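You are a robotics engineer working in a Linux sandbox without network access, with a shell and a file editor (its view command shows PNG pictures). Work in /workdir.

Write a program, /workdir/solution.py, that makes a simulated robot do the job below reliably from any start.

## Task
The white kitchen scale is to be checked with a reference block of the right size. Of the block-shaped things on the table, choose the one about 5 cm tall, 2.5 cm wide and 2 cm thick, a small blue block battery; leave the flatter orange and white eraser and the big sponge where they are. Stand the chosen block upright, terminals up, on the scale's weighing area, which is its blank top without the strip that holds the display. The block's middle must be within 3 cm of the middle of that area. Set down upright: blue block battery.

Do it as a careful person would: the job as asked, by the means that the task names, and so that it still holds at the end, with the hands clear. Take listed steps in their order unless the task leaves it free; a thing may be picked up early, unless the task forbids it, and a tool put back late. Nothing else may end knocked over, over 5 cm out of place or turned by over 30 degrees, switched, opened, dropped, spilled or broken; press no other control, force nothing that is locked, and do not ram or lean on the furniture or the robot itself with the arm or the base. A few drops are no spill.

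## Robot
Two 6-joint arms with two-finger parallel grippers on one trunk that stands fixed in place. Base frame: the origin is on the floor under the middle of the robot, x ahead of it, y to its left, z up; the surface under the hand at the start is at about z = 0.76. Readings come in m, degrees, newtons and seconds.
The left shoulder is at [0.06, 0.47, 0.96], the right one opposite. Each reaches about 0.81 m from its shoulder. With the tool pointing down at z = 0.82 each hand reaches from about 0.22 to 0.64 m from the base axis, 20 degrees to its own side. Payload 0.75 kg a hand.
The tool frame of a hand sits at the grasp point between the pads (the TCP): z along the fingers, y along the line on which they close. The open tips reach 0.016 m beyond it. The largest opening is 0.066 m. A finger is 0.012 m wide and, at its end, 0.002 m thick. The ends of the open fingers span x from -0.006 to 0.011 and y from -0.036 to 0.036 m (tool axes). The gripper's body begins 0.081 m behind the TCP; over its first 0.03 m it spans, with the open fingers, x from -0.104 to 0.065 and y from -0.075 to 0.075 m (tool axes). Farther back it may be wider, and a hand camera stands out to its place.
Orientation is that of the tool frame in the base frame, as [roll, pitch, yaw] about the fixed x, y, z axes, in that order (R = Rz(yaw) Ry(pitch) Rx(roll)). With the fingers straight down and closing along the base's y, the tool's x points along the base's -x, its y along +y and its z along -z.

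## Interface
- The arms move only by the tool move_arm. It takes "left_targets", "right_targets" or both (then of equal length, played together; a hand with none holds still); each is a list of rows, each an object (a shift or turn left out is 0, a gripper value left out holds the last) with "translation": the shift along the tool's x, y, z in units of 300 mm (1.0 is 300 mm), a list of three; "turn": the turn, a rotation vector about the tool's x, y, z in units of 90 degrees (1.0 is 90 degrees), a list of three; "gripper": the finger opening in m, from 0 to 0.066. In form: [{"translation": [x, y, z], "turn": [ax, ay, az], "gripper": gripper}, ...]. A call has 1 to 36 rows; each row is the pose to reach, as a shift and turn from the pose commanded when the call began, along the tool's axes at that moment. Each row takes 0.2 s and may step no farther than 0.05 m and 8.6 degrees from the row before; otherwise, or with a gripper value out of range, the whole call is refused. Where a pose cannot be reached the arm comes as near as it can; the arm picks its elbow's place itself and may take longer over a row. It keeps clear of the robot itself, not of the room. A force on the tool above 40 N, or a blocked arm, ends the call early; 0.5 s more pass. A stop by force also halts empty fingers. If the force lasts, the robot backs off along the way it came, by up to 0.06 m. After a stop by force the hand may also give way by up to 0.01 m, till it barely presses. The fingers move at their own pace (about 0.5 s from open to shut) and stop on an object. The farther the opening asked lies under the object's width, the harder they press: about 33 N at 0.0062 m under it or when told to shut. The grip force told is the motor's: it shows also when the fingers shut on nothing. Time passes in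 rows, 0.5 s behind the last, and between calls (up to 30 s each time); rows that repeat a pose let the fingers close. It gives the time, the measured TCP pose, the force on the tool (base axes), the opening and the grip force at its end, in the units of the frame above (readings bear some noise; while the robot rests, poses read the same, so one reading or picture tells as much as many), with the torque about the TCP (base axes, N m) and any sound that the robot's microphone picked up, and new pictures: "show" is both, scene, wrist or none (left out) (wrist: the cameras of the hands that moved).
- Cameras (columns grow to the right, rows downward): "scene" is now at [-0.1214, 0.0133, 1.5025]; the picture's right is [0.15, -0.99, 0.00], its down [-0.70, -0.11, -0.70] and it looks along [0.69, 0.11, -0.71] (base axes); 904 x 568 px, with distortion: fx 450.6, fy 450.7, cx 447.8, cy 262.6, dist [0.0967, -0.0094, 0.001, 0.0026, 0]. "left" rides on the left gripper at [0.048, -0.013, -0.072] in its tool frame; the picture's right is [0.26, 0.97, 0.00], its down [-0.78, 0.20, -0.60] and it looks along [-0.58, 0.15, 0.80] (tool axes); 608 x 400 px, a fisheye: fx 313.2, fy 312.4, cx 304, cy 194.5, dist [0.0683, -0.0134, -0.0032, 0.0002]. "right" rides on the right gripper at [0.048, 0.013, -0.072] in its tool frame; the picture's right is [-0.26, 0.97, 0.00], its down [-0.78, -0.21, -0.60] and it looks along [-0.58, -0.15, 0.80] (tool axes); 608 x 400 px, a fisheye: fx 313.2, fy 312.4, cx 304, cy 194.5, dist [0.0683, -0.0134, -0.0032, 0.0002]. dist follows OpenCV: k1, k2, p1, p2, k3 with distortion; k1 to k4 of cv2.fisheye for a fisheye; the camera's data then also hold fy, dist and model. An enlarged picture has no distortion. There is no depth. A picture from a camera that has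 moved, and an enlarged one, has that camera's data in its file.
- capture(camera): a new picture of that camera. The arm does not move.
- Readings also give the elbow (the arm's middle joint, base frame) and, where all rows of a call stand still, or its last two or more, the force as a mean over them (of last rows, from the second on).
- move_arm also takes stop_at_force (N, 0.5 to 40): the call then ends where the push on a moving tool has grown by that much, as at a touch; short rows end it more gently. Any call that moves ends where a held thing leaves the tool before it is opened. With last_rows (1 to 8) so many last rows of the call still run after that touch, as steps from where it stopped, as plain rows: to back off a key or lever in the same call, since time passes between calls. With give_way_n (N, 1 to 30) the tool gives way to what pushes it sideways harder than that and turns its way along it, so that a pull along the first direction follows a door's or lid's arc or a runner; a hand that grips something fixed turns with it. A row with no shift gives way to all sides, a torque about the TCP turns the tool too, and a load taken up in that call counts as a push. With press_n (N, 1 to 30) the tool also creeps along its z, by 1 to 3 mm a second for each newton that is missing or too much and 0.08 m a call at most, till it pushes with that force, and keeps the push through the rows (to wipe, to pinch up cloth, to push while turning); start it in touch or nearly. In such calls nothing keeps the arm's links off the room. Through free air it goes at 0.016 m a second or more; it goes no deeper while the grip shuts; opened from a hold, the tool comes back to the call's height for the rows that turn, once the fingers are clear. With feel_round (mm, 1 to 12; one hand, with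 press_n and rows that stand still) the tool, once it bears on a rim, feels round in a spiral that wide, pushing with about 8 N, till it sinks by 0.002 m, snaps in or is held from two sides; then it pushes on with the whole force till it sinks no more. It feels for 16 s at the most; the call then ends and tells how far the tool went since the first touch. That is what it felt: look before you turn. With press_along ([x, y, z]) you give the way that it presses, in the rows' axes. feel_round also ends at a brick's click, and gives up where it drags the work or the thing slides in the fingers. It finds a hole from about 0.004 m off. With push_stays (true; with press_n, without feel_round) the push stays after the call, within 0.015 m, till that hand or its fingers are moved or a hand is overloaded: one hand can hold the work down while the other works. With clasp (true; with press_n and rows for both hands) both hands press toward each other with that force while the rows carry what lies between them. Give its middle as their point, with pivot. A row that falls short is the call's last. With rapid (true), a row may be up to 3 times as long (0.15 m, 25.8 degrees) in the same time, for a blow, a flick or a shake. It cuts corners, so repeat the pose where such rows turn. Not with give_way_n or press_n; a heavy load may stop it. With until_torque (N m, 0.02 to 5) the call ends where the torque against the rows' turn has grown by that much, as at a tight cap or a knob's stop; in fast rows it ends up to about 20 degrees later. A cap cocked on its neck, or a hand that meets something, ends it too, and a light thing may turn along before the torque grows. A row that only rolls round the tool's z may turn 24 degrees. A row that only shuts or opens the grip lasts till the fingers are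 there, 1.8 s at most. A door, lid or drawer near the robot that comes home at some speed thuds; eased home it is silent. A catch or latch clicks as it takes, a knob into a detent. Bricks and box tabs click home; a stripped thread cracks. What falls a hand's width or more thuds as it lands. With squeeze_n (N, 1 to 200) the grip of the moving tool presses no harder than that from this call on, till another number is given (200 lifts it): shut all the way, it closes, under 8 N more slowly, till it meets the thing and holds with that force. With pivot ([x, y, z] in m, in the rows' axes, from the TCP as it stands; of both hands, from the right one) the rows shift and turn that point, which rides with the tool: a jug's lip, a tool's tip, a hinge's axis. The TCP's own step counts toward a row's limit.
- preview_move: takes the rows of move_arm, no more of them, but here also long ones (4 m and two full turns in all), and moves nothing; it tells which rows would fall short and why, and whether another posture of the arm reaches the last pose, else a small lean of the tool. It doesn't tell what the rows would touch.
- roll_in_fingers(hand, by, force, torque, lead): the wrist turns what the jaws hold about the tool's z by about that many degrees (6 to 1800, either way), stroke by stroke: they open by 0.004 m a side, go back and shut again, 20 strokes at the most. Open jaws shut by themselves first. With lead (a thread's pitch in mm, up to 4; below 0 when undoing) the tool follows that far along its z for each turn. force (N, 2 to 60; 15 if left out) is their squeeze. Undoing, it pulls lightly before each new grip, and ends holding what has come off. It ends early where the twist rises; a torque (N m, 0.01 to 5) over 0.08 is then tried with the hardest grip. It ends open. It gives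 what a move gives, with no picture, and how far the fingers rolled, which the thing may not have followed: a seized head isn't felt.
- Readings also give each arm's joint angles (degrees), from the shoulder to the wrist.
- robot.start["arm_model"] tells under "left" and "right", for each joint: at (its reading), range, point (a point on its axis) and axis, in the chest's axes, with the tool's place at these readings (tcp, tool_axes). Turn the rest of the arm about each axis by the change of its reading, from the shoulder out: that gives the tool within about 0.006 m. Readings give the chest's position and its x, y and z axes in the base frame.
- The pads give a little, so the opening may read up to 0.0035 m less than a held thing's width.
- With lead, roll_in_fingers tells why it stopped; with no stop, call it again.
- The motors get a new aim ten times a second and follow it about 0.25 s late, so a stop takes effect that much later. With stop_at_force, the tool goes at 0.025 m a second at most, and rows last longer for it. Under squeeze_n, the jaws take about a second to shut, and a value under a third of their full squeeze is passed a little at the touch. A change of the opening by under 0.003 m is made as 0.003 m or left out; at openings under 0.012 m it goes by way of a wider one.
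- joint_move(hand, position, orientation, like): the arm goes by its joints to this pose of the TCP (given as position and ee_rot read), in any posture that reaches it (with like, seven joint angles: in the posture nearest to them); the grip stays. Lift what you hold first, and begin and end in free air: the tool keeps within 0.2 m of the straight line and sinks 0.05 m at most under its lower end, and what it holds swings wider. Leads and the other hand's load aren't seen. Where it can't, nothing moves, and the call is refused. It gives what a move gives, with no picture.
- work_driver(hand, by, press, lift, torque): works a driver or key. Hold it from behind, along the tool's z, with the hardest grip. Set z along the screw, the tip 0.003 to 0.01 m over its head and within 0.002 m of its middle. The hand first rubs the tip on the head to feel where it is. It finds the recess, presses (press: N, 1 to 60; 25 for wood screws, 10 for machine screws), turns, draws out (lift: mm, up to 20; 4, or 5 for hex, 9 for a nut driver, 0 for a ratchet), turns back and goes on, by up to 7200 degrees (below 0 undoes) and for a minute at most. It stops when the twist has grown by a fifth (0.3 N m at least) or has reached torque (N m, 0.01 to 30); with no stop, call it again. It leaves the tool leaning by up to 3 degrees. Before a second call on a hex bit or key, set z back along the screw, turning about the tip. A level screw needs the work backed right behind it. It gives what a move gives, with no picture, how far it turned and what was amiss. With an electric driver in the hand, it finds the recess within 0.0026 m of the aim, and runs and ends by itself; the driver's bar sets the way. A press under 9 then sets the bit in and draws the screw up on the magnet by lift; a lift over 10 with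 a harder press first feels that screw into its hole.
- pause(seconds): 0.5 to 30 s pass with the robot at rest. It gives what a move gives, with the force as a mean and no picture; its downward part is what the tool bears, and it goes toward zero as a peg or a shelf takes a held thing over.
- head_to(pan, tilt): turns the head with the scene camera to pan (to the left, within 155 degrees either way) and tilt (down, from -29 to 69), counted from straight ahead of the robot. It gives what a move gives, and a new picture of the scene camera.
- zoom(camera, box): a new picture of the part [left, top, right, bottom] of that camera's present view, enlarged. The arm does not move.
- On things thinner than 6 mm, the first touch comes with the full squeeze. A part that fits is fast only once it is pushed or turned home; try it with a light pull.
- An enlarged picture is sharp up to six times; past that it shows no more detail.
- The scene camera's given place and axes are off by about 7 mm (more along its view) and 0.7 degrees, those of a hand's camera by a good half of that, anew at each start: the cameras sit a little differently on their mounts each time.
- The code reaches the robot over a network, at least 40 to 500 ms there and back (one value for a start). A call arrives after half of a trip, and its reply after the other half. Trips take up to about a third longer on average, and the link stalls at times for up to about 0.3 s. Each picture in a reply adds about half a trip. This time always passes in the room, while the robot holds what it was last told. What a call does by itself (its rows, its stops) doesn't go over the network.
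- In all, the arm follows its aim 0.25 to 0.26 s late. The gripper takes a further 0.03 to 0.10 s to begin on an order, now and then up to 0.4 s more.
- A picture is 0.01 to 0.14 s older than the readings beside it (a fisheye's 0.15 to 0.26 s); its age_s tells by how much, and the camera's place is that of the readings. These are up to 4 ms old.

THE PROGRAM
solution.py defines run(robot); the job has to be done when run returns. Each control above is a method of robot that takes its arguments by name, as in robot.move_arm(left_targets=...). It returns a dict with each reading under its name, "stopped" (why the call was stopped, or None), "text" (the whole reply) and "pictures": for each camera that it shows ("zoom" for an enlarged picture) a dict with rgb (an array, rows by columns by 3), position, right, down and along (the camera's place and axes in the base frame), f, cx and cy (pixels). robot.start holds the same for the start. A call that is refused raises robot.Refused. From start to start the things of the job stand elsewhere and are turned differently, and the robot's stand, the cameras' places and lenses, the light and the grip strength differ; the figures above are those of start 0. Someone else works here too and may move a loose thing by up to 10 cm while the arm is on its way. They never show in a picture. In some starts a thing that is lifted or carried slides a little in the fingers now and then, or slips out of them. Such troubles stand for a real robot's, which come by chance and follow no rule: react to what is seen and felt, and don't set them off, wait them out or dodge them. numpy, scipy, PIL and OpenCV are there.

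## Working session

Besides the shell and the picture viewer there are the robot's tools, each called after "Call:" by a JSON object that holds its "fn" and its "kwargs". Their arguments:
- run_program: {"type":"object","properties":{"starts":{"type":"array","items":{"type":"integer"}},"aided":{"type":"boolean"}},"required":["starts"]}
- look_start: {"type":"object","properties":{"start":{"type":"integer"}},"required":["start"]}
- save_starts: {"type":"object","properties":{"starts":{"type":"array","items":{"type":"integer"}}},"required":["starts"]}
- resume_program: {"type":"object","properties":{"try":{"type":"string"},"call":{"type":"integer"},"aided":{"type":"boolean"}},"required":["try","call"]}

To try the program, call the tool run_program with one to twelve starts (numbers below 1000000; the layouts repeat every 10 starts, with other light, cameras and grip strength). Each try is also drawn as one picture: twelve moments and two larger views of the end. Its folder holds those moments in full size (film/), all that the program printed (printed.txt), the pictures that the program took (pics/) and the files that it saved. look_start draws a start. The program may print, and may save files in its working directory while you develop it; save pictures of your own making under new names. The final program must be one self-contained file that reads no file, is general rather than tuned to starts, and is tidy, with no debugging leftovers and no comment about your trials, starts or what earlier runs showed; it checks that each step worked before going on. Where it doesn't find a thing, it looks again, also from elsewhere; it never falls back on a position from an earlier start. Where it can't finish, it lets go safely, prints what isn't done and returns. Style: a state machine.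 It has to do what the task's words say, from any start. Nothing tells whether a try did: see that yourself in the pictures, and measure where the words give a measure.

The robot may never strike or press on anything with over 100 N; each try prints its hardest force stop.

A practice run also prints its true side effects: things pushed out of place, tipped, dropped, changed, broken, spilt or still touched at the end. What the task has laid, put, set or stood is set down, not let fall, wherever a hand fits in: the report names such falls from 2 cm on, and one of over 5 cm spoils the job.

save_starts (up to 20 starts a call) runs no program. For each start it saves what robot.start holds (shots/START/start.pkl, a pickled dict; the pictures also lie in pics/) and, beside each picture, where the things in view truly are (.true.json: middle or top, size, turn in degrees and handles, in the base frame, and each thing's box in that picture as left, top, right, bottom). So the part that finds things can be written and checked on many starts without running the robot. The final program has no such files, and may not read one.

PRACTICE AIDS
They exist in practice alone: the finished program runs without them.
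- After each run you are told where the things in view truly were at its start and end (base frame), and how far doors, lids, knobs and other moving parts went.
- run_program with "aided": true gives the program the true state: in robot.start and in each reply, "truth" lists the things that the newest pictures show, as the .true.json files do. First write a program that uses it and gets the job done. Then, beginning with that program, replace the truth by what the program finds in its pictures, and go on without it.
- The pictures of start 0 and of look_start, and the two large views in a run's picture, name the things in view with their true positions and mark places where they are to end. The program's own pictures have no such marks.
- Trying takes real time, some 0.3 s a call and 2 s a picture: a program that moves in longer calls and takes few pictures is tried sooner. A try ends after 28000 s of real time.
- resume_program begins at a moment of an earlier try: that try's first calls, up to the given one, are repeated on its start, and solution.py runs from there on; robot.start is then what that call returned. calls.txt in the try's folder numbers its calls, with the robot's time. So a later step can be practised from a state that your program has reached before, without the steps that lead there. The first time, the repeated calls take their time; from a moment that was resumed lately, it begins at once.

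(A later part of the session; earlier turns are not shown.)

```bash
cd /workdir; python3 -c "
import json,pickle
for i in range(20):
    t=json.load(open(f'shots/{i}/pics/000_scene.true.json'))
    s=pickle.load(open(f'shots/{i}/start.pkl','rb'))
    print(i, s['left_position'], s['right_position'], s['pictures']['scene']['position'], s.get('head pan, tilt'))
    things = t if isinstance(t,list) else t.get('things',t)
    for o in things:
        if 'card' not in str(o.get('name')): print('   ',o)
"
```

```text
0 [0.4002, 0.227, 1.0165] [0.3393, -0.1002, 1.0083] [-0.1214  0.0133  1.5025] [8.8, 45.5]
    {'name': 'block battery', 'centre': [0.379, 0.098, 0.784], 'size': [0.026, 0.018, 0.048], 'yaw': -36.0, 'tilt': 0, 'foot_top_z': [0.76, 0.808], 'box': [432, 325, 448, 351]}
    {'name': 'kitchen scale pan', 'top': [0.438, -0.05, 0.778], 'size': [0.146, 0.14], 'yaw': -90.0}
    {'name': 'kitchen scale tare button', 'centre': [0.334, -0.105, 0.779], 'handles': [[0.334, -0.105, 0.781]], 'moves': 'slides', 'axis': [0.0, 0.0, -1.0], 'now': -0.0, 'shut_open': [0.0, 0.002], 'box': [543, 371, 554, 380]}
    {'name': 'pencil eraser', 'centre': [0.37, 0.23, 0.766], 'size': [0.062, 0.022, 0.012], 'yaw': -90.0, 'tilt': 0, 'foot_top_z': [0.76, 0.772], 'box': [355, 329, 390, 346]}
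    {'name': 'kitchen scale', 'centre': [0.42, -0.05, 0.769], 'size': [0.17, 0.22, 0.018], 'yaw': -90.0, 'tilt': 0, 'foot_top_z': [0.76, 0.778], 'box': [469, 286, 566, 390]}
    {'name': 'sponge', 'centre': [0.43, 0.35, 0.776], 'corners': [[0.46, 0.305, 0.763], [0.46, 0.395, 0.763], [0.4, 0.395, 0.763], [0.4, 0.305, 0.789]], 'top_z': 0.792, 'box': [293, 283, 350, 322]}
1 [0.4334, 0.2728, 0.9909] [0.2858, -0.0496, 1.0815] [-0.1276  0.0167  1.4943] [11.9, 51.1]
    {'name': 'block battery', 'centre': [0.42, 0.166, 0.784], 'size': [0.026, 0.018, 0.048], 'yaw': 85.0, 'tilt': 0, 'foot_top_z': [0.76, 0.808], 'box': [429, 250, 441, 268]}
    {'name': 'kitchen scale pan', 'top': [0.438, -0.05, 0.778], 'size': [0.146, 0.14], 'yaw': -90.0}
    {'name': 'sponge', 'centre': [0.43, 0.35, 0.776], 'corners': [[0.46, 0.305, 0.763], [0.46, 0.395, 0.763], [0.4, 0.395, 0.763], [0.4, 0.305, 0.789]], 'top_z': 0.792, 'box': [347, 232, 390, 262]}
    {'name': 'pencil eraser', 'centre': [0.37, 0.23, 0.766], 'size': [0.062, 0.022, 0.012], 'yaw': -90.0, 'tilt': 0, 'foot_top_z': [0.76, 0.772], 'box': [393, 267, 419, 280]}
    {'name': 'kitchen scale tare button', 'centre': [0.334, -0.105, 0.779], 'handles': [[0.334, -0.105, 0.781]], 'moves': 'slides', 'axis': [0.0, 0.0, -1.0], 'now': -0.0, 'shut_open': [0.0, 0.002], 'box': [537, 305, 545, 312]}
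    {'name': 'kitchen scale', 'centre': [0.42, -0.05, 0.769], 'size': [0.17, 0.22, 0.018], 'yaw': -90.0, 'tilt': 0, 'foot_top_z': [0.76, 0.778], 'box': [480, 239, 556, 319]}
    {'name': 'green recycling bin', 'centre': [0.775, 0.297, 0.785], 'size': [0.059, 0.093, 0.05], 'yaw': -139.0, 'tilt': 0, 'foot_top_z': [0.76, 0.81], 'box': [410, 154, 437, 184]}
    {'name': 'red hazardous waste bin', 'centre': [0.823, 0.329, 0.785], 'size': [0.062, 0.096, 0.05], 'yaw': -152.0, 'tilt': 0, 'foot_top_z': [0.76, 0.81], 'box': [402, 145, 432, 156]}
2 [0.2602, 0.1287, 1.0893] [0.3326, -0.1201, 0.9912] [-0.1225  0.0159  1.5014] [10.6, 46.2]
    {'name': 'block battery', 'centre': [0.507, 0.115, 0.784], 'size': [0.026, 0.018, 0.048], 'yaw': -164.0, 'tilt': 0, 'foot_top_z': [0.76, 0.808], 'box': [450, 270, 461, 294]}
    {'name': 'kitchen scale pan', 'top': [0.438, -0.15, 0.778], 'size': [0.146, 0.14], 'yaw': -90.0}
    {'name': 'kitchen scale tare button', 'centre': [0.334, -0.205, 0.779], 'handles': [[0.334, -0.205, 0.781]], 'moves': 'slides', 'axis': [0.0, 0.0, -1.0], 'now': -0.0, 'shut_open': [0.0, 0.002], 'box': [623, 382, 634, 393]}
    {'name': 'kitchen scale', 'centre': [0.42, -0.15, 0.769], 'size': [0.17, 0.22, 0.018], 'yaw': -90.0, 'tilt': 0, 'foot_top_z': [0.76, 0.778], 'box': [541, 289, 648, 404]}
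    {'name': 'pencil eraser', 'centre': [0.37, 0.13, 0.766], 'size': [0.062, 0.022, 0.012], 'yaw': -90.0, 'tilt': 0, 'foot_top_z': [0.76, 0.772], 'box': [418, 333, 452, 351]}
    {'name': 'sponge', 'centre': [0.43, 0.25, 0.776], 'corners': [[0.46, 0.205, 0.763], [0.46, 0.295, 0.763], [0.4, 0.295, 0.763], [0.4, 0.205, 0.789]], 'top_z': 0.792, 'box': [351, 283, 408, 325]}
3 [0.3471, 0.2339, 1.0887] [0.3445, -0.0807, 1.0126] [-0.1428  0.008   1.477 ] [7.1, 64.6]
    {'name': 'block battery', 'centre': [0.37, 0.125, 0.784], 'size': [0.026, 0.018, 0.048], 'yaw': 49.0, 'tilt': 0, 'foot_top_z': [0.76, 0.808], 'box': [415, 164, 430, 189]}
    {'name': 'kitchen scale pan', 'top': [0.438, -0.05, 0.778], 'size': [0.146, 0.14], 'yaw': -90.0}
    {'name': 'kitchen scale tare button', 'centre': [0.334, -0.105, 0.779], 'handles': [[0.334, -0.105, 0.781]], 'moves': 'slides', 'axis': [0.0, 0.0, -1.0], 'now': -0.0, 'shut_open': [0.0, 0.002], 'box': [530, 202, 540, 210]}
    {'name': 'kitchen scale', 'centre': [0.42, -0.05, 0.769], 'size': [0.17, 0.22, 0.018], 'yaw': -90.0, 'tilt': 0, 'foot_top_z': [0.76, 0.778], 'box': [464, 124, 554, 219]}
    {'name': 'pencil eraser', 'centre': [0.37, 0.23, 0.766], 'size': [0.062, 0.022, 0.012], 'yaw': -90.0, 'tilt': 0, 'foot_top_z': [0.76, 0.772], 'box': [357, 167, 389, 182]}
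    {'name': 'sponge', 'centre': [0.43, 0.35, 0.776], 'corners': [[0.46, 0.305, 0.763], [0.46, 0.395, 0.763], [0.4, 0.395, 0.763], [0.4, 0.305, 0.789]], 'top_z': 0.792, 'box': [294, 122, 349, 161]}
4 [0.3651, 0.2045, 1.0026] [0.3409, -0.0947, 1.0377] [-0.1236  0.0174  1.5002] [11.8, 47.1]
    {'name': 'block battery', 'centre': [0.365, 0.121, 0.784], 'size': [0.026, 0.018, 0.048], 'yaw': -11.0, 'tilt': 0, 'foot_top_z': [0.76, 0.808], 'box': [441, 304, 451, 324]}
    {'name': 'kitchen scale pan', 'top': [0.488, -0.05, 0.778], 'size': [0.146, 0.14], 'yaw': -90.0}
    {'name': 'pencil eraser', 'centre': [0.42, 0.23, 0.766], 'size': [0.062, 0.022, 0.012], 'yaw': -90.0, 'tilt': 0, 'foot_top_z': [0.76, 0.772], 'box': [398, 289, 422, 300]}
    {'name': 'kitchen scale tare button', 'centre': [0.384, -0.105, 0.779], 'handles': [[0.384, -0.105, 0.781]], 'moves': 'slides', 'axis': [0.0, 0.0, -1.0], 'now': -0.0, 'shut_open': [0.0, 0.002], 'box': [535, 321, 542, 327]}
    {'name': 'sponge', 'centre': [0.48, 0.35, 0.776], 'corners': [[0.51, 0.305, 0.763], [0.51, 0.395, 0.763], [0.45, 0.395, 0.763], [0.45, 0.305, 0.789]], 'top_z': 0.792, 'box': [354, 255, 394, 283]}
    {'name': 'kitchen scale', 'centre': [0.47, -0.05, 0.769], 'size': [0.17, 0.22, 0.018], 'yaw': -90.0, 'tilt': 0, 'foot_top_z': [0.76, 0.778], 'box': [480, 260, 551, 335]}
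5 [0.3285, 0.1329, 1.0247] [0.3332, -0.1206, 1.0191] [-0.1165  0.0112  1.511 ] [7.1, 40.1]
    {'name': 'block battery', 'centre': [0.421, 0.17, 0.784], 'size': [0.026, 0.018, 0.048], 'yaw': -112.0, 'tilt': 0, 'foot_top_z': [0.76, 0.808], 'box': [404, 328, 416, 346]}
    {'name': 'kitchen scale pan', 'top': [0.438, -0.15, 0.778], 'size': [0.146, 0.14], 'yaw': -90.0}
    {'name': 'kitchen scale tare button', 'centre': [0.334, -0.205, 0.779], 'handles': [[0.334, -0.205, 0.781]], 'moves': 'slides', 'axis': [0.0, 0.0, -1.0], 'now': -0.0, 'shut_open': [0.0, 0.002], 'box': [557, 385, 566, 392]}
    {'name': 'pencil eraser', 'centre': [0.37, 0.13, 0.766], 'size': [0.062, 0.022, 0.012], 'yaw': -90.0, 'tilt': 0, 'foot_top_z': [0.76, 0.772], 'box': [409, 352, 434, 366]}
    {'name': 'kitchen scale', 'centre': [0.42, -0.15, 0.769], 'size': [0.17, 0.22, 0.018], 'yaw': -90.0, 'tilt': 0, 'foot_top_z': [0.76, 0.778], 'box': [499, 317, 576, 400]}
    {'name': 'sponge', 'centre': [0.43, 0.25, 0.776], 'corners': [[0.46, 0.205, 0.763], [0.46, 0.295, 0.763], [0.4, 0.295, 0.763], [0.4, 0.205, 0.789]], 'top_z': 0.792, 'box': [359, 317, 401, 348]}
6 [0.3283, 0.1325, 0.9973] [0.368, -0.1999, 1.028] [-0.1387  0.011   1.4811] [9.1, 61.2]
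    {'name': 'block battery', 'centre': [0.46, 0.092, 0.784], 'size': [0.026, 0.018, 0.048], 'yaw': 137.0, 'tilt': 0, 'foot_top_z': [0.76, 0.808], 'box': [445, 160, 459, 185]}
    {'name': 'kitchen scale pan', 'top': [0.438, -0.15, 0.778], 'size': [0.146, 0.14], 'yaw': -90.0}
    {'name': 'pencil eraser', 'centre': [0.37, 0.13, 0.766], 'size': [0.062, 0.022, 0.012], 'yaw': -90.0, 'tilt': 0, 'foot_top_z': [0.76, 0.772], 'box': [411, 202, 443, 217]}
    {'name': 'kitchen scale tare button', 'centre': [0.334, -0.205, 0.779], 'handles': [[0.334, -0.205, 0.781]], 'moves': 'slides', 'axis': [0.0, 0.0, -1.0], 'now': -0.0, 'shut_open': [0.0, 0.002], 'box': [593, 237, 602, 246]}
    {'name': 'kitchen scale', 'centre': [0.42, -0.15, 0.769], 'size': [0.17, 0.22, 0.018], 'yaw': -90.0, 'tilt': 0, 'foot_top_z': [0.76, 0.778], 'box': [523, 156, 614, 254]}
    {'name': 'sponge', 'centre': [0.43, 0.25, 0.776], 'corners': [[0.46, 0.205, 0.763], [0.46, 0.295, 0.763], [0.4, 0.295, 0.763], [0.4, 0.205, 0.789]], 'top_z': 0.792, 'box': [349, 158, 401, 196]}
7 [0.4456, 0.2549, 0.9811] [0.3446, -0.0811, 0.998] [-0.1177 -0.0033  1.5072] [-2.2, 42.4]
    {'name': 'block battery', 'centre': [0.506, 0.204, 0.784], 'size': [0.026, 0.018, 0.048], 'yaw': -19.0, 'tilt': 0, 'foot_top_z': [0.76, 0.808], 'box': [340, 300, 354, 323]}
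    {'name': 'kitchen scale pan', 'top': [0.438, -0.1, 0.778], 'size': [0.146, 0.14], 'yaw': -90.0}
    {'name': 'sponge', 'centre': [0.43, 0.3, 0.776], 'corners': [[0.46, 0.255, 0.763], [0.46, 0.345, 0.763], [0.4, 0.345, 0.763], [0.4, 0.255, 0.789]], 'top_z': 0.792, 'box': [268, 325, 323, 359]}
    {'name': 'kitchen scale tare button', 'centre': [0.334, -0.155, 0.779], 'handles': [[0.334, -0.155, 0.781]], 'moves': 'slides', 'axis': [0.0, 0.0, -1.0], 'now': -0.0, 'shut_open': [0.0, 0.002], 'box': [507, 371, 517, 380]}
    {'name': 'pencil eraser', 'centre': [0.37, 0.18, 0.766], 'size': [0.062, 0.022, 0.012], 'yaw': -90.0, 'tilt': 0, 'foot_top_z': [0.76, 0.772], 'box': [333, 360, 365, 374]}
    {'name': 'kitchen scale', 'centre': [0.42, -0.1, 0.769], 'size': [0.17, 0.22, 0.018], 'yaw': -90.0, 'tilt': 0, 'foot_top_z': [0.76, 0.778], 'box': [441, 303, 528, 390]}
    {'name': 'green recycling bin', 'centre': [0.775, 0.247, 0.785], 'size': [0.059, 0.093, 0.05], 'yaw': -139.0, 'tilt': 0, 'foot_top_z': [0.76, 0.81], 'box': [328, 221, 366, 256]}
    {'name': 'red hazardous waste bin', 'centre': [0.823, 0.279, 0.785], 'size': [0.062, 0.096, 0.05], 'yaw': -152.0, 'tilt': 0, 'foot_top_z': [0.76, 0.81], 'box': [317, 211, 355, 229]}
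8 [0.3415, 0.2424, 1.0823] [0.284, -0.0623, 1.0532] [-0.1224  0.0189  1.5026] [12.6, 45.5]
    {'name': 'block battery', 'centre': [0.494, 0.203, 0.784], 'size': [0.026, 0.018, 0.048], 'yaw': 155.0, 'tilt': 0, 'foot_top_z': [0.76, 0.808], 'box': [415, 270, 428, 293]}
    {'name': 'kitchen scale pan', 'top': [0.438, -0.05, 0.778], 'size': [0.146, 0.14], 'yaw': -90.0}
    {'name': 'kitchen scale tare button', 'centre': [0.334, -0.105, 0.779], 'handles': [[0.334, -0.105, 0.781]], 'moves': 'slides', 'axis': [0.0, 0.0, -1.0], 'now': -0.0, 'shut_open': [0.0, 0.002], 'box': [559, 371, 570, 380]}
    {'name': 'kitchen scale', 'centre': [0.42, -0.05, 0.769], 'size': [0.17, 0.22, 0.018], 'yaw': -90.0, 'tilt': 0, 'foot_top_z': [0.76, 0.778], 'box': [487, 285, 582, 391]}
    {'name': 'pencil eraser', 'centre': [0.37, 0.23, 0.766], 'size': [0.062, 0.022, 0.012], 'yaw': -90.0, 'tilt': 0, 'foot_top_z': [0.76, 0.772], 'box': [376, 321, 410, 339]}
    {'name': 'sponge', 'centre': [0.43, 0.35, 0.776], 'corners': [[0.46, 0.305, 0.763], [0.46, 0.395, 0.763], [0.4, 0.395, 0.763], [0.4, 0.305, 0.789]], 'top_z': 0.792, 'box': [319, 276, 372, 314]}
9 [0.3701, 0.1955, 0.9996] [0.3375, -0.1069, 0.9884] [-0.1288 -0.0227  1.4947] [-16.2, 50.8]
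    {'name': 'block battery', 'centre': [0.507, 0.188, 0.784], 'size': [0.026, 0.018, 0.048], 'yaw': 101.0, 'tilt': 0, 'foot_top_z': [0.76, 0.808], 'box': [282, 263, 301, 283]}
    {'name': 'kitchen scale pan', 'top': [0.438, -0.15, 0.778], 'size': [0.146, 0.14], 'yaw': -90.0}
    {'name': 'kitchen scale tare button', 'centre': [0.334, -0.205, 0.779], 'handles': [[0.334, -0.205, 0.781]], 'moves': 'slides', 'axis': [0.0, 0.0, -1.0], 'now': -0.0, 'shut_open': [0.0, 0.002], 'box': [470, 290, 477, 297]}
    {'name': 'sponge', 'centre': [0.43, 0.25, 0.776], 'corners': [[0.46, 0.205, 0.763], [0.46, 0.295, 0.763], [0.4, 0.295, 0.763], [0.4, 0.205, 0.789]], 'top_z': 0.792, 'box': [236, 288, 289, 329]}
    {'name': 'kitchen scale', 'centre': [0.42, -0.15, 0.769], 'size': [0.17, 0.22, 0.018], 'yaw': -90.0, 'tilt': 0, 'foot_top_z': [0.76, 0.778], 'box': [399, 233, 487, 316]}
    {'name': 'pencil eraser', 'centre': [0.37, 0.13, 0.766], 'size': [0.062, 0.022, 0.012], 'yaw': -90.0, 'tilt': 0, 'foot_top_z': [0.76, 0.772], 'box': [308, 311, 339, 328]}
10 [0.3195, 0.1533, 1.0423] [0.3376, -0.1069, 0.9979] [-0.1265 -0.0191  1.4965] [-13.4, 49.5]
    {'name': 'block battery', 'centre': [0.379, 0.098, 0.784], 'size': [0.026, 0.018, 0.048], 'yaw': -36.0, 'tilt': 0, 'foot_top_z': [0.76, 0.808], 'box': [319, 303, 339, 327]}
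    {'name': 'kitchen scale pan', 'top': [0.438, -0.05, 0.778], 'size': [0.146, 0.14], 'yaw': -90.0}
    {'name': 'kitchen scale tare button', 'centre': [0.334, -0.105, 0.779], 'handles': [[0.334, -0.105, 0.781]], 'moves': 'slides', 'axis': [0.0, 0.0, -1.0], 'now': -0.0, 'shut_open': [0.0, 0.002], 'box': [430, 309, 440, 317]}
    {'name': 'kitchen scale', 'centre': [0.42, -0.05, 0.769], 'size': [0.17, 0.22, 0.018], 'yaw': -90.0, 'tilt': 0, 'foot_top_z': [0.76, 0.778], 'box': [355, 243, 450, 338]}
    {'name': 'pencil eraser', 'centre': [0.37, 0.23, 0.766], 'size': [0.062, 0.022, 0.012], 'yaw': -90.0, 'tilt': 0, 'foot_top_z': [0.76, 0.772], 'box': [242, 328, 278, 348]}
    {'name': 'sponge', 'centre': [0.43, 0.35, 0.776], 'corners': [[0.46, 0.305, 0.763], [0.46, 0.395, 0.763], [0.4, 0.395, 0.763], [0.4, 0.305, 0.789]], 'top_z': 0.792, 'box': [158, 300, 224, 346]}
11 [0.3097, 0.1726, 1.0571] [0.348, -0.0633, 0.9942] [-0.1361 -0.0036  1.4826] [-2.9, 59.9]
    {'name': 'block battery', 'centre': [0.42, 0.166, 0.784], 'size': [0.026, 0.018, 0.048], 'yaw': 85.0, 'tilt': 0, 'foot_top_z': [0.76, 0.808], 'box': [341, 189, 360, 210]}
    {'name': 'kitchen scale pan', 'top': [0.438, -0.05, 0.778], 'size': [0.146, 0.14], 'yaw': -90.0}
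    {'name': 'kitchen scale tare button', 'centre': [0.334, -0.105, 0.779], 'handles': [[0.334, -0.105, 0.781]], 'moves': 'slides', 'axis': [0.0, 0.0, -1.0], 'now': -0.0, 'shut_open': [0.0, 0.002], 'box': [488, 228, 497, 236]}
    {'name': 'kitchen scale', 'centre': [0.42, -0.05, 0.769], 'size': [0.17, 0.22, 0.018], 'yaw': -90.0, 'tilt': 0, 'foot_top_z': [0.76, 0.778], 'box': [417, 155, 509, 247]}
    {'name': 'pencil eraser', 'centre': [0.37, 0.23, 0.766], 'size': [0.062, 0.022, 0.012], 'yaw': -90.0, 'tilt': 0, 'foot_top_z': [0.76, 0.772], 'box': [300, 220, 335, 234]}
    {'name': 'sponge', 'centre': [0.43, 0.35, 0.776], 'corners': [[0.46, 0.305, 0.763], [0.46, 0.395, 0.763], [0.4, 0.395, 0.763], [0.4, 0.305, 0.789]], 'top_z': 0.792, 'box': [226, 182, 286, 220]}
12 [0.3789, 0.1776, 0.9888] [0.3713, -0.1923, 1.0173] [-0.1366 -0.0252  1.4866] [-19.7, 56.7]
    {'name': 'block battery', 'centre': [0.507, 0.115, 0.784], 'size': [0.026, 0.018, 0.048], 'yaw': -164.0, 'tilt': 0, 'foot_top_z': [0.76, 0.808], 'box': [260, 204, 281, 230]}
    {'name': 'kitchen scale pan', 'top': [0.438, -0.15, 0.778], 'size': [0.146, 0.14], 'yaw': -90.0}
    {'name': 'pencil eraser', 'centre': [0.37, 0.13, 0.766], 'size': [0.062, 0.022, 0.012], 'yaw': -90.0, 'tilt': 0, 'foot_top_z': [0.76, 0.772], 'box': [257, 270, 295, 292]}
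    {'name': 'sponge', 'centre': [0.43, 0.25, 0.776], 'corners': [[0.46, 0.205, 0.763], [0.46, 0.295, 0.763], [0.4, 0.295, 0.763], [0.4, 0.205, 0.789]], 'top_z': 0.792, 'box': [167, 246, 233, 296]}
    {'name': 'kitchen scale tare button', 'centre': [0.334, -0.205, 0.779], 'handles': [[0.334, -0.205, 0.781]], 'moves': 'slides', 'axis': [0.0, 0.0, -1.0], 'now': -0.0, 'shut_open': [0.0, 0.002], 'box': [449, 236, 459, 244]}
    {'name': 'kitchen scale', 'centre': [0.42, -0.15, 0.769], 'size': [0.17, 0.22, 0.018], 'yaw': -90.0, 'tilt': 0, 'foot_top_z': [0.76, 0.778], 'box': [361, 169, 470, 270]}
13 [0.3669, 0.2007, 1.0066] [0.2827, -0.0645, 1.076] [-0.1361  0.0097  1.4833] [7.8, 59.3]
    {'name': 'block battery', 'centre': [0.37, 0.125, 0.784], 'size': [0.026, 0.018, 0.048], 'yaw': 50.0, 'tilt': 0, 'foot_top_z': [0.76, 0.808], 'box': [418, 213, 433, 237]}
    {'name': 'kitchen scale pan', 'top': [0.438, -0.05, 0.778], 'size': [0.146, 0.14], 'yaw': -90.0}
    {'name': 'pencil eraser', 'centre': [0.37, 0.23, 0.766], 'size': [0.062, 0.022, 0.012], 'yaw': -90.0, 'tilt': 0, 'foot_top_z': [0.76, 0.772], 'box': [360, 217, 392, 232]}
    {'name': 'sponge', 'centre': [0.43, 0.35, 0.776], 'corners': [[0.46, 0.305, 0.763], [0.46, 0.395, 0.763], [0.4, 0.395, 0.763], [0.4, 0.305, 0.789]], 'top_z': 0.792, 'box': [298, 175, 352, 211]}
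    {'name': 'kitchen scale tare button', 'centre': [0.334, -0.105, 0.779], 'handles': [[0.334, -0.105, 0.781]], 'moves': 'slides', 'axis': [0.0, 0.0, -1.0], 'now': -0.0, 'shut_open': [0.0, 0.002], 'box': [534, 250, 544, 258]}
    {'name': 'kitchen scale', 'centre': [0.42, -0.05, 0.769], 'size': [0.17, 0.22, 0.018], 'yaw': -90.0, 'tilt': 0, 'foot_top_z': [0.76, 0.778], 'box': [467, 173, 556, 267]}
14 [0.3147, 0.1625, 1.0519] [0.3439, -0.0833, 0.9987] [-0.1303  0.0025  1.4889] [1.9, 55.0]
    {'name': 'block battery', 'centre': [0.365, 0.121, 0.784], 'size': [0.026, 0.018, 0.048], 'yaw': -11.0, 'tilt': 0, 'foot_top_z': [0.76, 0.808], 'box': [397, 249, 408, 269]}
    {'name': 'kitchen scale pan', 'top': [0.488, -0.05, 0.778], 'size': [0.146, 0.14], 'yaw': -90.0}
    {'name': 'kitchen scale tare button', 'centre': [0.384, -0.105, 0.779], 'handles': [[0.384, -0.105, 0.781]], 'moves': 'slides', 'axis': [0.0, 0.0, -1.0], 'now': -0.0, 'shut_open': [0.0, 0.002], 'box': [491, 254, 498, 260]}
    {'name': 'kitchen scale', 'centre': [0.47, -0.05, 0.769], 'size': [0.17, 0.22, 0.018], 'yaw': -90.0, 'tilt': 0, 'foot_top_z': [0.76, 0.778], 'box': [438, 199, 507, 267]}
    {'name': 'pencil eraser', 'centre': [0.42, 0.23, 0.766], 'size': [0.062, 0.022, 0.012], 'yaw': -90.0, 'tilt': 0, 'foot_top_z': [0.76, 0.772], 'box': [349, 239, 375, 249]}
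    {'name': 'sponge', 'centre': [0.48, 0.35, 0.776], 'corners': [[0.51, 0.305, 0.763], [0.51, 0.395, 0.763], [0.45, 0.395, 0.763], [0.45, 0.305, 0.789]], 'top_z': 0.792, 'box': [296, 208, 341, 236]}
15 [0.3315, 0.1252, 1.0436] [0.3171, -0.1582, 1.0548] [-0.1228  0.0273  1.5058] [17.9, 43.4]
    {'name': 'block battery', 'centre': [0.421, 0.17, 0.784], 'size': [0.026, 0.018, 0.048], 'yaw': -112.0, 'tilt': 0, 'foot_top_z': [0.76, 0.808], 'box': [454, 309, 467, 328]}
    {'name': 'kitchen scale pan', 'top': [0.438, -0.15, 0.778], 'size': [0.146, 0.14], 'yaw': -90.0}
    {'name': 'kitchen scale tare button', 'centre': [0.334, -0.205, 0.779], 'handles': [[0.334, -0.205, 0.781]], 'moves': 'slides', 'axis': [0.0, 0.0, -1.0], 'now': -0.0, 'shut_open': [0.0, 0.002], 'box': [616, 391, 626, 400]}
    {'name': 'pencil eraser', 'centre': [0.37, 0.13, 0.766], 'size': [0.062, 0.022, 0.012], 'yaw': -90.0, 'tilt': 0, 'foot_top_z': [0.76, 0.772], 'box': [457, 334, 483, 350]}
    {'name': 'kitchen scale', 'centre': [0.42, -0.15, 0.769], 'size': [0.17, 0.22, 0.018], 'yaw': -90.0, 'tilt': 0, 'foot_top_z': [0.76, 0.778], 'box': [550, 312, 637, 410]}
    {'name': 'sponge', 'centre': [0.43, 0.25, 0.776], 'corners': [[0.46, 0.205, 0.763], [0.46, 0.295, 0.763], [0.4, 0.295, 0.763], [0.4, 0.205, 0.789]], 'top_z': 0.792, 'box': [411, 294, 452, 326]}
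16 [0.3426, 0.0885, 0.9899] [0.3603, -0.2116, 0.9853] [-0.1406 -0.0211  1.4814] [-17.6, 60.8]
    {'name': 'block battery', 'centre': [0.46, 0.092, 0.784], 'size': [0.026, 0.018, 0.048], 'yaw': 137.0, 'tilt': 0, 'foot_top_z': [0.76, 0.808], 'box': [317, 199, 333, 220]}
    {'name': 'kitchen scale pan', 'top': [0.438, -0.15, 0.778], 'size': [0.146, 0.14], 'yaw': -90.0}
    {'name': 'kitchen scale tare button', 'centre': [0.334, -0.205, 0.779], 'handles': [[0.334, -0.205, 0.781]], 'moves': 'slides', 'axis': [0.0, 0.0, -1.0], 'now': -0.0, 'shut_open': [0.0, 0.002], 'box': [458, 217, 465, 224]}
    {'name': 'kitchen scale', 'centre': [0.42, -0.15, 0.769], 'size': [0.17, 0.22, 0.018], 'yaw': -90.0, 'tilt': 0, 'foot_top_z': [0.76, 0.778], 'box': [386, 161, 475, 244]}
    {'name': 'pencil eraser', 'centre': [0.37, 0.13, 0.766], 'size': [0.062, 0.022, 0.012], 'yaw': -90.0, 'tilt': 0, 'foot_top_z': [0.76, 0.772], 'box': [302, 240, 332, 257]}
    {'name': 'sponge', 'centre': [0.43, 0.25, 0.776], 'corners': [[0.46, 0.205, 0.763], [0.46, 0.295, 0.763], [0.4, 0.295, 0.763], [0.4, 0.205, 0.789]], 'top_z': 0.792, 'box': [229, 218, 282, 259]}
17 [0.4261, 0.2963, 0.9972] [0.3298, -0.1292, 1.0047] [-0.1259  0.0209  1.498 ] [14.4, 48.5]
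    {'name': 'block battery', 'centre': [0.506, 0.204, 0.784], 'size': [0.026, 0.018, 0.048], 'yaw': -19.0, 'tilt': 0, 'foot_top_z': [0.76, 0.808], 'box': [429, 239, 441, 262]}
    {'name': 'kitchen scale pan', 'top': [0.438, -0.1, 0.778], 'size': [0.146, 0.14], 'yaw': -90.0}
    {'name': 'sponge', 'centre': [0.43, 0.3, 0.776], 'corners': [[0.46, 0.255, 0.763], [0.46, 0.345, 0.763], [0.4, 0.345, 0.763], [0.4, 0.255, 0.789]], 'top_z': 0.792, 'box': [359, 250, 409, 287]}
    {'name': 'kitchen scale tare button', 'centre': [0.334, -0.155, 0.779], 'handles': [[0.334, -0.155, 0.781]], 'moves': 'slides', 'axis': [0.0, 0.0, -1.0], 'now': -0.0, 'shut_open': [0.0, 0.002], 'box': [590, 348, 600, 357]}
    {'name': 'kitchen scale', 'centre': [0.42, -0.1, 0.769], 'size': [0.17, 0.22, 0.018], 'yaw': -90.0, 'tilt': 0, 'foot_top_z': [0.76, 0.778], 'box': [519, 264, 613, 367]}
    {'name': 'pencil eraser', 'centre': [0.37, 0.18, 0.766], 'size': [0.062, 0.022, 0.012], 'yaw': -90.0, 'tilt': 0, 'foot_top_z': [0.76, 0.772], 'box': [413, 295, 445, 312]}
    {'name': 'green recycling bin', 'centre': [0.775, 0.247, 0.785], 'size': [0.059, 0.093, 0.05], 'yaw': -139.0, 'tilt': 0, 'foot_top_z': [0.76, 0.81], 'box': [427, 160, 466, 194]}
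18 [0.3411, 0.243, 1.0702] [0.3355, -0.1136, 1.0174] [-0.1196 -0.0221  1.5088] [-14.2, 41.4]
    {'name': 'block battery', 'centre': [0.494, 0.203, 0.784], 'size': [0.026, 0.018, 0.048], 'yaw': 155.0, 'tilt': 0, 'foot_top_z': [0.76, 0.808], 'box': [238, 354, 261, 381]}
    {'name': 'kitchen scale pan', 'top': [0.438, -0.05, 0.778], 'size': [0.146, 0.14], 'yaw': -90.0}
    {'name': 'kitchen scale tare button', 'centre': [0.334, -0.105, 0.779], 'handles': [[0.334, -0.105, 0.781]], 'moves': 'slides', 'axis': [0.0, 0.0, -1.0], 'now': -0.0, 'shut_open': [0.0, 0.002], 'box': [424, 398, 434, 407]}
    {'name': 'kitchen scale', 'centre': [0.42, -0.05, 0.769], 'size': [0.17, 0.22, 0.018], 'yaw': -90.0, 'tilt': 0, 'foot_top_z': [0.76, 0.778], 'box': [340, 321, 446, 434]}
    {'name': 'pencil eraser', 'centre': [0.37, 0.23, 0.766], 'size': [0.062, 0.022, 0.012], 'yaw': -90.0, 'tilt': 0, 'foot_top_z': [0.76, 0.772], 'box': [208, 425, 251, 449]}
    {'name': 'sponge', 'centre': [0.43, 0.35, 0.776], 'corners': [[0.46, 0.305, 0.763], [0.46, 0.395, 0.763], [0.4, 0.395, 0.763], [0.4, 0.305, 0.789]], 'top_z': 0.792, 'box': [112, 393, 192, 450]}
19 [0.2715, 0.103, 1.0742] [0.388, -0.1558, 0.9802] [-0.1199 -0.0251  1.5098] [-16.1, 40.8]
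    {'name': 'block battery', 'centre': [0.507, 0.188, 0.784], 'size': [0.026, 0.018, 0.048], 'yaw': 101.0, 'tilt': 0, 'foot_top_z': [0.76, 0.808], 'box': [277, 338, 295, 358]}
    {'name': 'kitchen scale pan', 'top': [0.438, -0.15, 0.778], 'size': [0.146, 0.14], 'yaw': -90.0}
    {'name': 'kitchen scale', 'centre': [0.42, -0.15, 0.769], 'size': [0.17, 0.22, 0.018], 'yaw': -90.0, 'tilt': 0, 'foot_top_z': [0.76, 0.778], 'box': [394, 306, 483, 394]}
    {'name': 'kitchen scale tare button', 'centre': [0.334, -0.205, 0.779], 'handles': [[0.334, -0.205, 0.781]], 'moves': 'slides', 'axis': [0.0, 0.0, -1.0], 'now': -0.0, 'shut_open': [0.0, 0.002], 'box': [465, 365, 474, 373]}
    {'name': 'pencil eraser', 'centre': [0.37, 0.13, 0.766], 'size': [0.062, 0.022, 0.012], 'yaw': -90.0, 'tilt': 0, 'foot_top_z': [0.76, 0.772], 'box': [298, 388, 330, 407]}
    {'name': 'sponge', 'centre': [0.43, 0.25, 0.776], 'corners': [[0.46, 0.205, 0.763], [0.46, 0.295, 0.763], [0.4, 0.295, 0.763], [0.4, 0.205, 0.789]], 'top_z': 0.792, 'box': [223, 363, 280, 409]}
```

```bash
cd /workdir; mkdir -p dev; python3 -c "
import pickle, numpy as np
from PIL import Image
for g in range(0,20,4):
    ims=[pickle.load(open(f'shots/{i}/start.pkl','rb'))['pictures']['scene']['rgb'] for i in range(g,g+4)]
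    print([i.shape for i in ims])
    H=max(i.shape[0] for i in ims);W=max(i.shape[1] for i in ims)
    o=np.zeros((2*H,2*W,3),np.uint8)
    for k,im in enumerate(ims): o[(k//2)*H:(k//2)*H+im.shape[0],(k%2)*W:(k%2)*W+im.shape[1]]=im
    Image.fromarray(o).save(f'dev/sheet{g}.png')
for i in range(20):
    s=pickle.load(open(f'shots/{i}/start.pkl','rb'))
    print(i,[(c,p['rgb'].shape,p['f'],p['model'],p['dist'].tolist()) for c,p in s['pictures'].items() if c!='right'])
"
```

```text
[(568, 904, 3), (568, 904, 3), (568, 904, 3), (568, 904, 3)]
[(568, 904, 3), (568, 904, 3), (568, 904, 3), (568, 904, 3)]
[(568, 904, 3), (568, 904, 3), (568, 904, 3), (568, 904, 3)]
[(568, 904, 3), (568, 904, 3), (568, 904, 3), (568, 904, 3)]
[(568, 904, 3), (568, 904, 3), (568, 904, 3), (568, 904, 3)]
0 [('scene', (568, 904, 3), 450.6, 'radial', [0.0967, -0.0094, 0.001, 0.0026, 0.0]), ('left', (400, 608, 3), 313.2, 'fisheye', [0.0683, -0.0134, -0.0032, 0.0002])]
1 [('scene', (568, 904, 3), 354.8, 'radial', [0.0967, -0.0094, 0.001, 0.0026, 0.0]), ('left', (400, 608, 3), 313.2, 'fisheye', [0.0683, -0.0134, -0.0032, 0.0002])]
2 [('scene', (568, 904, 3), 480.0, 'radial', [0.0967, -0.0094, 0.001, 0.0026, 0.0]), ('left', (400, 608, 3), 313.2, 'fisheye', [0.0683, -0.0134, -0.0032, 0.0002])]
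3 [('scene', (568, 904, 3), 420.6, 'radial', [0.0967, -0.0094, 0.001, 0.0026, 0.0]), ('left', (400, 608, 3), 313.2, 'fisheye', [0.0683, -0.0134, -0.0032, 0.0002])]
4 [('scene', (568, 904, 3), 346.2, 'radial', [0.0967, -0.0094, 0.001, 0.0026, 0.0]), ('left', (400, 608, 3), 313.2, 'fisheye', [0.0683, -0.0134, -0.0032, 0.0002])]
5 [('scene', (568, 904, 3), 342.0, 'radial', [0.0967, -0.0094, 0.001, 0.0026, 0.0]), ('left', (400, 608, 3), 313.2, 'fisheye', [0.0683, -0.0134, -0.0032, 0.0002])]
6 [('scene', (568, 904, 3), 424.6, 'radial', [0.0967, -0.0094, 0.001, 0.0026, 0.0]), ('left', (400, 608, 3), 313.2, 'fisheye', [0.0683, -0.0134, -0.0032, 0.0002])]
7 [('scene', (568, 904, 3), 398.6, 'radial', [0.0967, -0.0094, 0.001, 0.0026, 0.0]), ('left', (400, 608, 3), 313.2, 'fisheye', [0.0683, -0.0134, -0.0032, 0.0002])]
8 [('scene', (568, 904, 3), 445.2, 'radial', [0.0967, -0.0094, 0.001, 0.0026, 0.0]), ('left', (400, 608, 3), 313.2, 'fisheye', [0.0683, -0.0134, -0.0032, 0.0002])]
9 [('scene', (568, 904, 3), 374.6, 'radial', [0.0967, -0.0094, 0.001, 0.0026, 0.0]), ('left', (400, 608, 3), 313.2, 'fisheye', [0.0683, -0.0134, -0.0032, 0.0002])]
10 [('scene', (568, 904, 3), 426.1, 'radial', [0.0967, -0.0094, 0.001, 0.0026, 0.0]), ('left', (400, 608, 3), 313.2, 'fisheye', [0.0683, -0.0134, -0.0032, 0.0002])]
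11 [('scene', (568, 904, 3), 450.4, 'radial', [0.0967, -0.0094, 0.001, 0.0026, 0.0]), ('left', (400, 608, 3), 313.2, 'fisheye', [0.0683, -0.0134, -0.0032, 0.0002])]
12 [('scene', (568, 904, 3), 454.6, 'radial', [0.0967, -0.0094, 0.001, 0.0026, 0.0]), ('left', (400, 608, 3), 313.2, 'fisheye', [0.0683, -0.0134, -0.0032, 0.0002])]
13 [('scene', (568, 904, 3), 430.7, 'radial', [0.0967, -0.0094, 0.001, 0.0026, 0.0]), ('left', (400, 608, 3), 313.2, 'fisheye', [0.0683, -0.0134, -0.0032, 0.0002])]
14 [('scene', (568, 904, 3), 358.7, 'radial', [0.0967, -0.0094, 0.001, 0.0026, 0.0]), ('left', (400, 608, 3), 313.2, 'fisheye', [0.0683, -0.0134, -0.0032, 0.0002])]
15 [('scene', (568, 904, 3), 352.7, 'radial', [0.0967, -0.0094, 0.001, 0.0026, 0.0]), ('left', (400, 608, 3), 313.2, 'fisheye', [0.0683, -0.0134, -0.0032, 0.0002])]
16 [('scene', (568, 904, 3), 362.9, 'radial', [0.0967, -0.0094, 0.001, 0.0026, 0.0]), ('left', (400, 608, 3), 313.2, 'fisheye', [0.0683, -0.0134, -0.0032, 0.0002])]
17 [('scene', (568, 904, 3), 423.7, 'radial', [0.0967, -0.0094, 0.001, 0.0026, 0.0]), ('left', (400, 608, 3), 313.2, 'fisheye', [0.0683, -0.0134, -0.0032, 0.0002])]
18 [('scene', (568, 904, 3), 465.0, 'radial', [0.0967, -0.0094, 0.001, 0.0026, 0.0]), ('left', (400, 608, 3), 313.2, 'fisheye', [0.0683, -0.0134, -0.0032, 0.0002])]
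19 [('scene', (568, 904, 3), 368.8, 'radial', [0.0967, -0.0094, 0.001, 0.0026, 0.0]), ('left', (400, 608, 3), 313.2, 'fisheye', [0.0683, -0.0134, -0.0032, 0.0002])]
```

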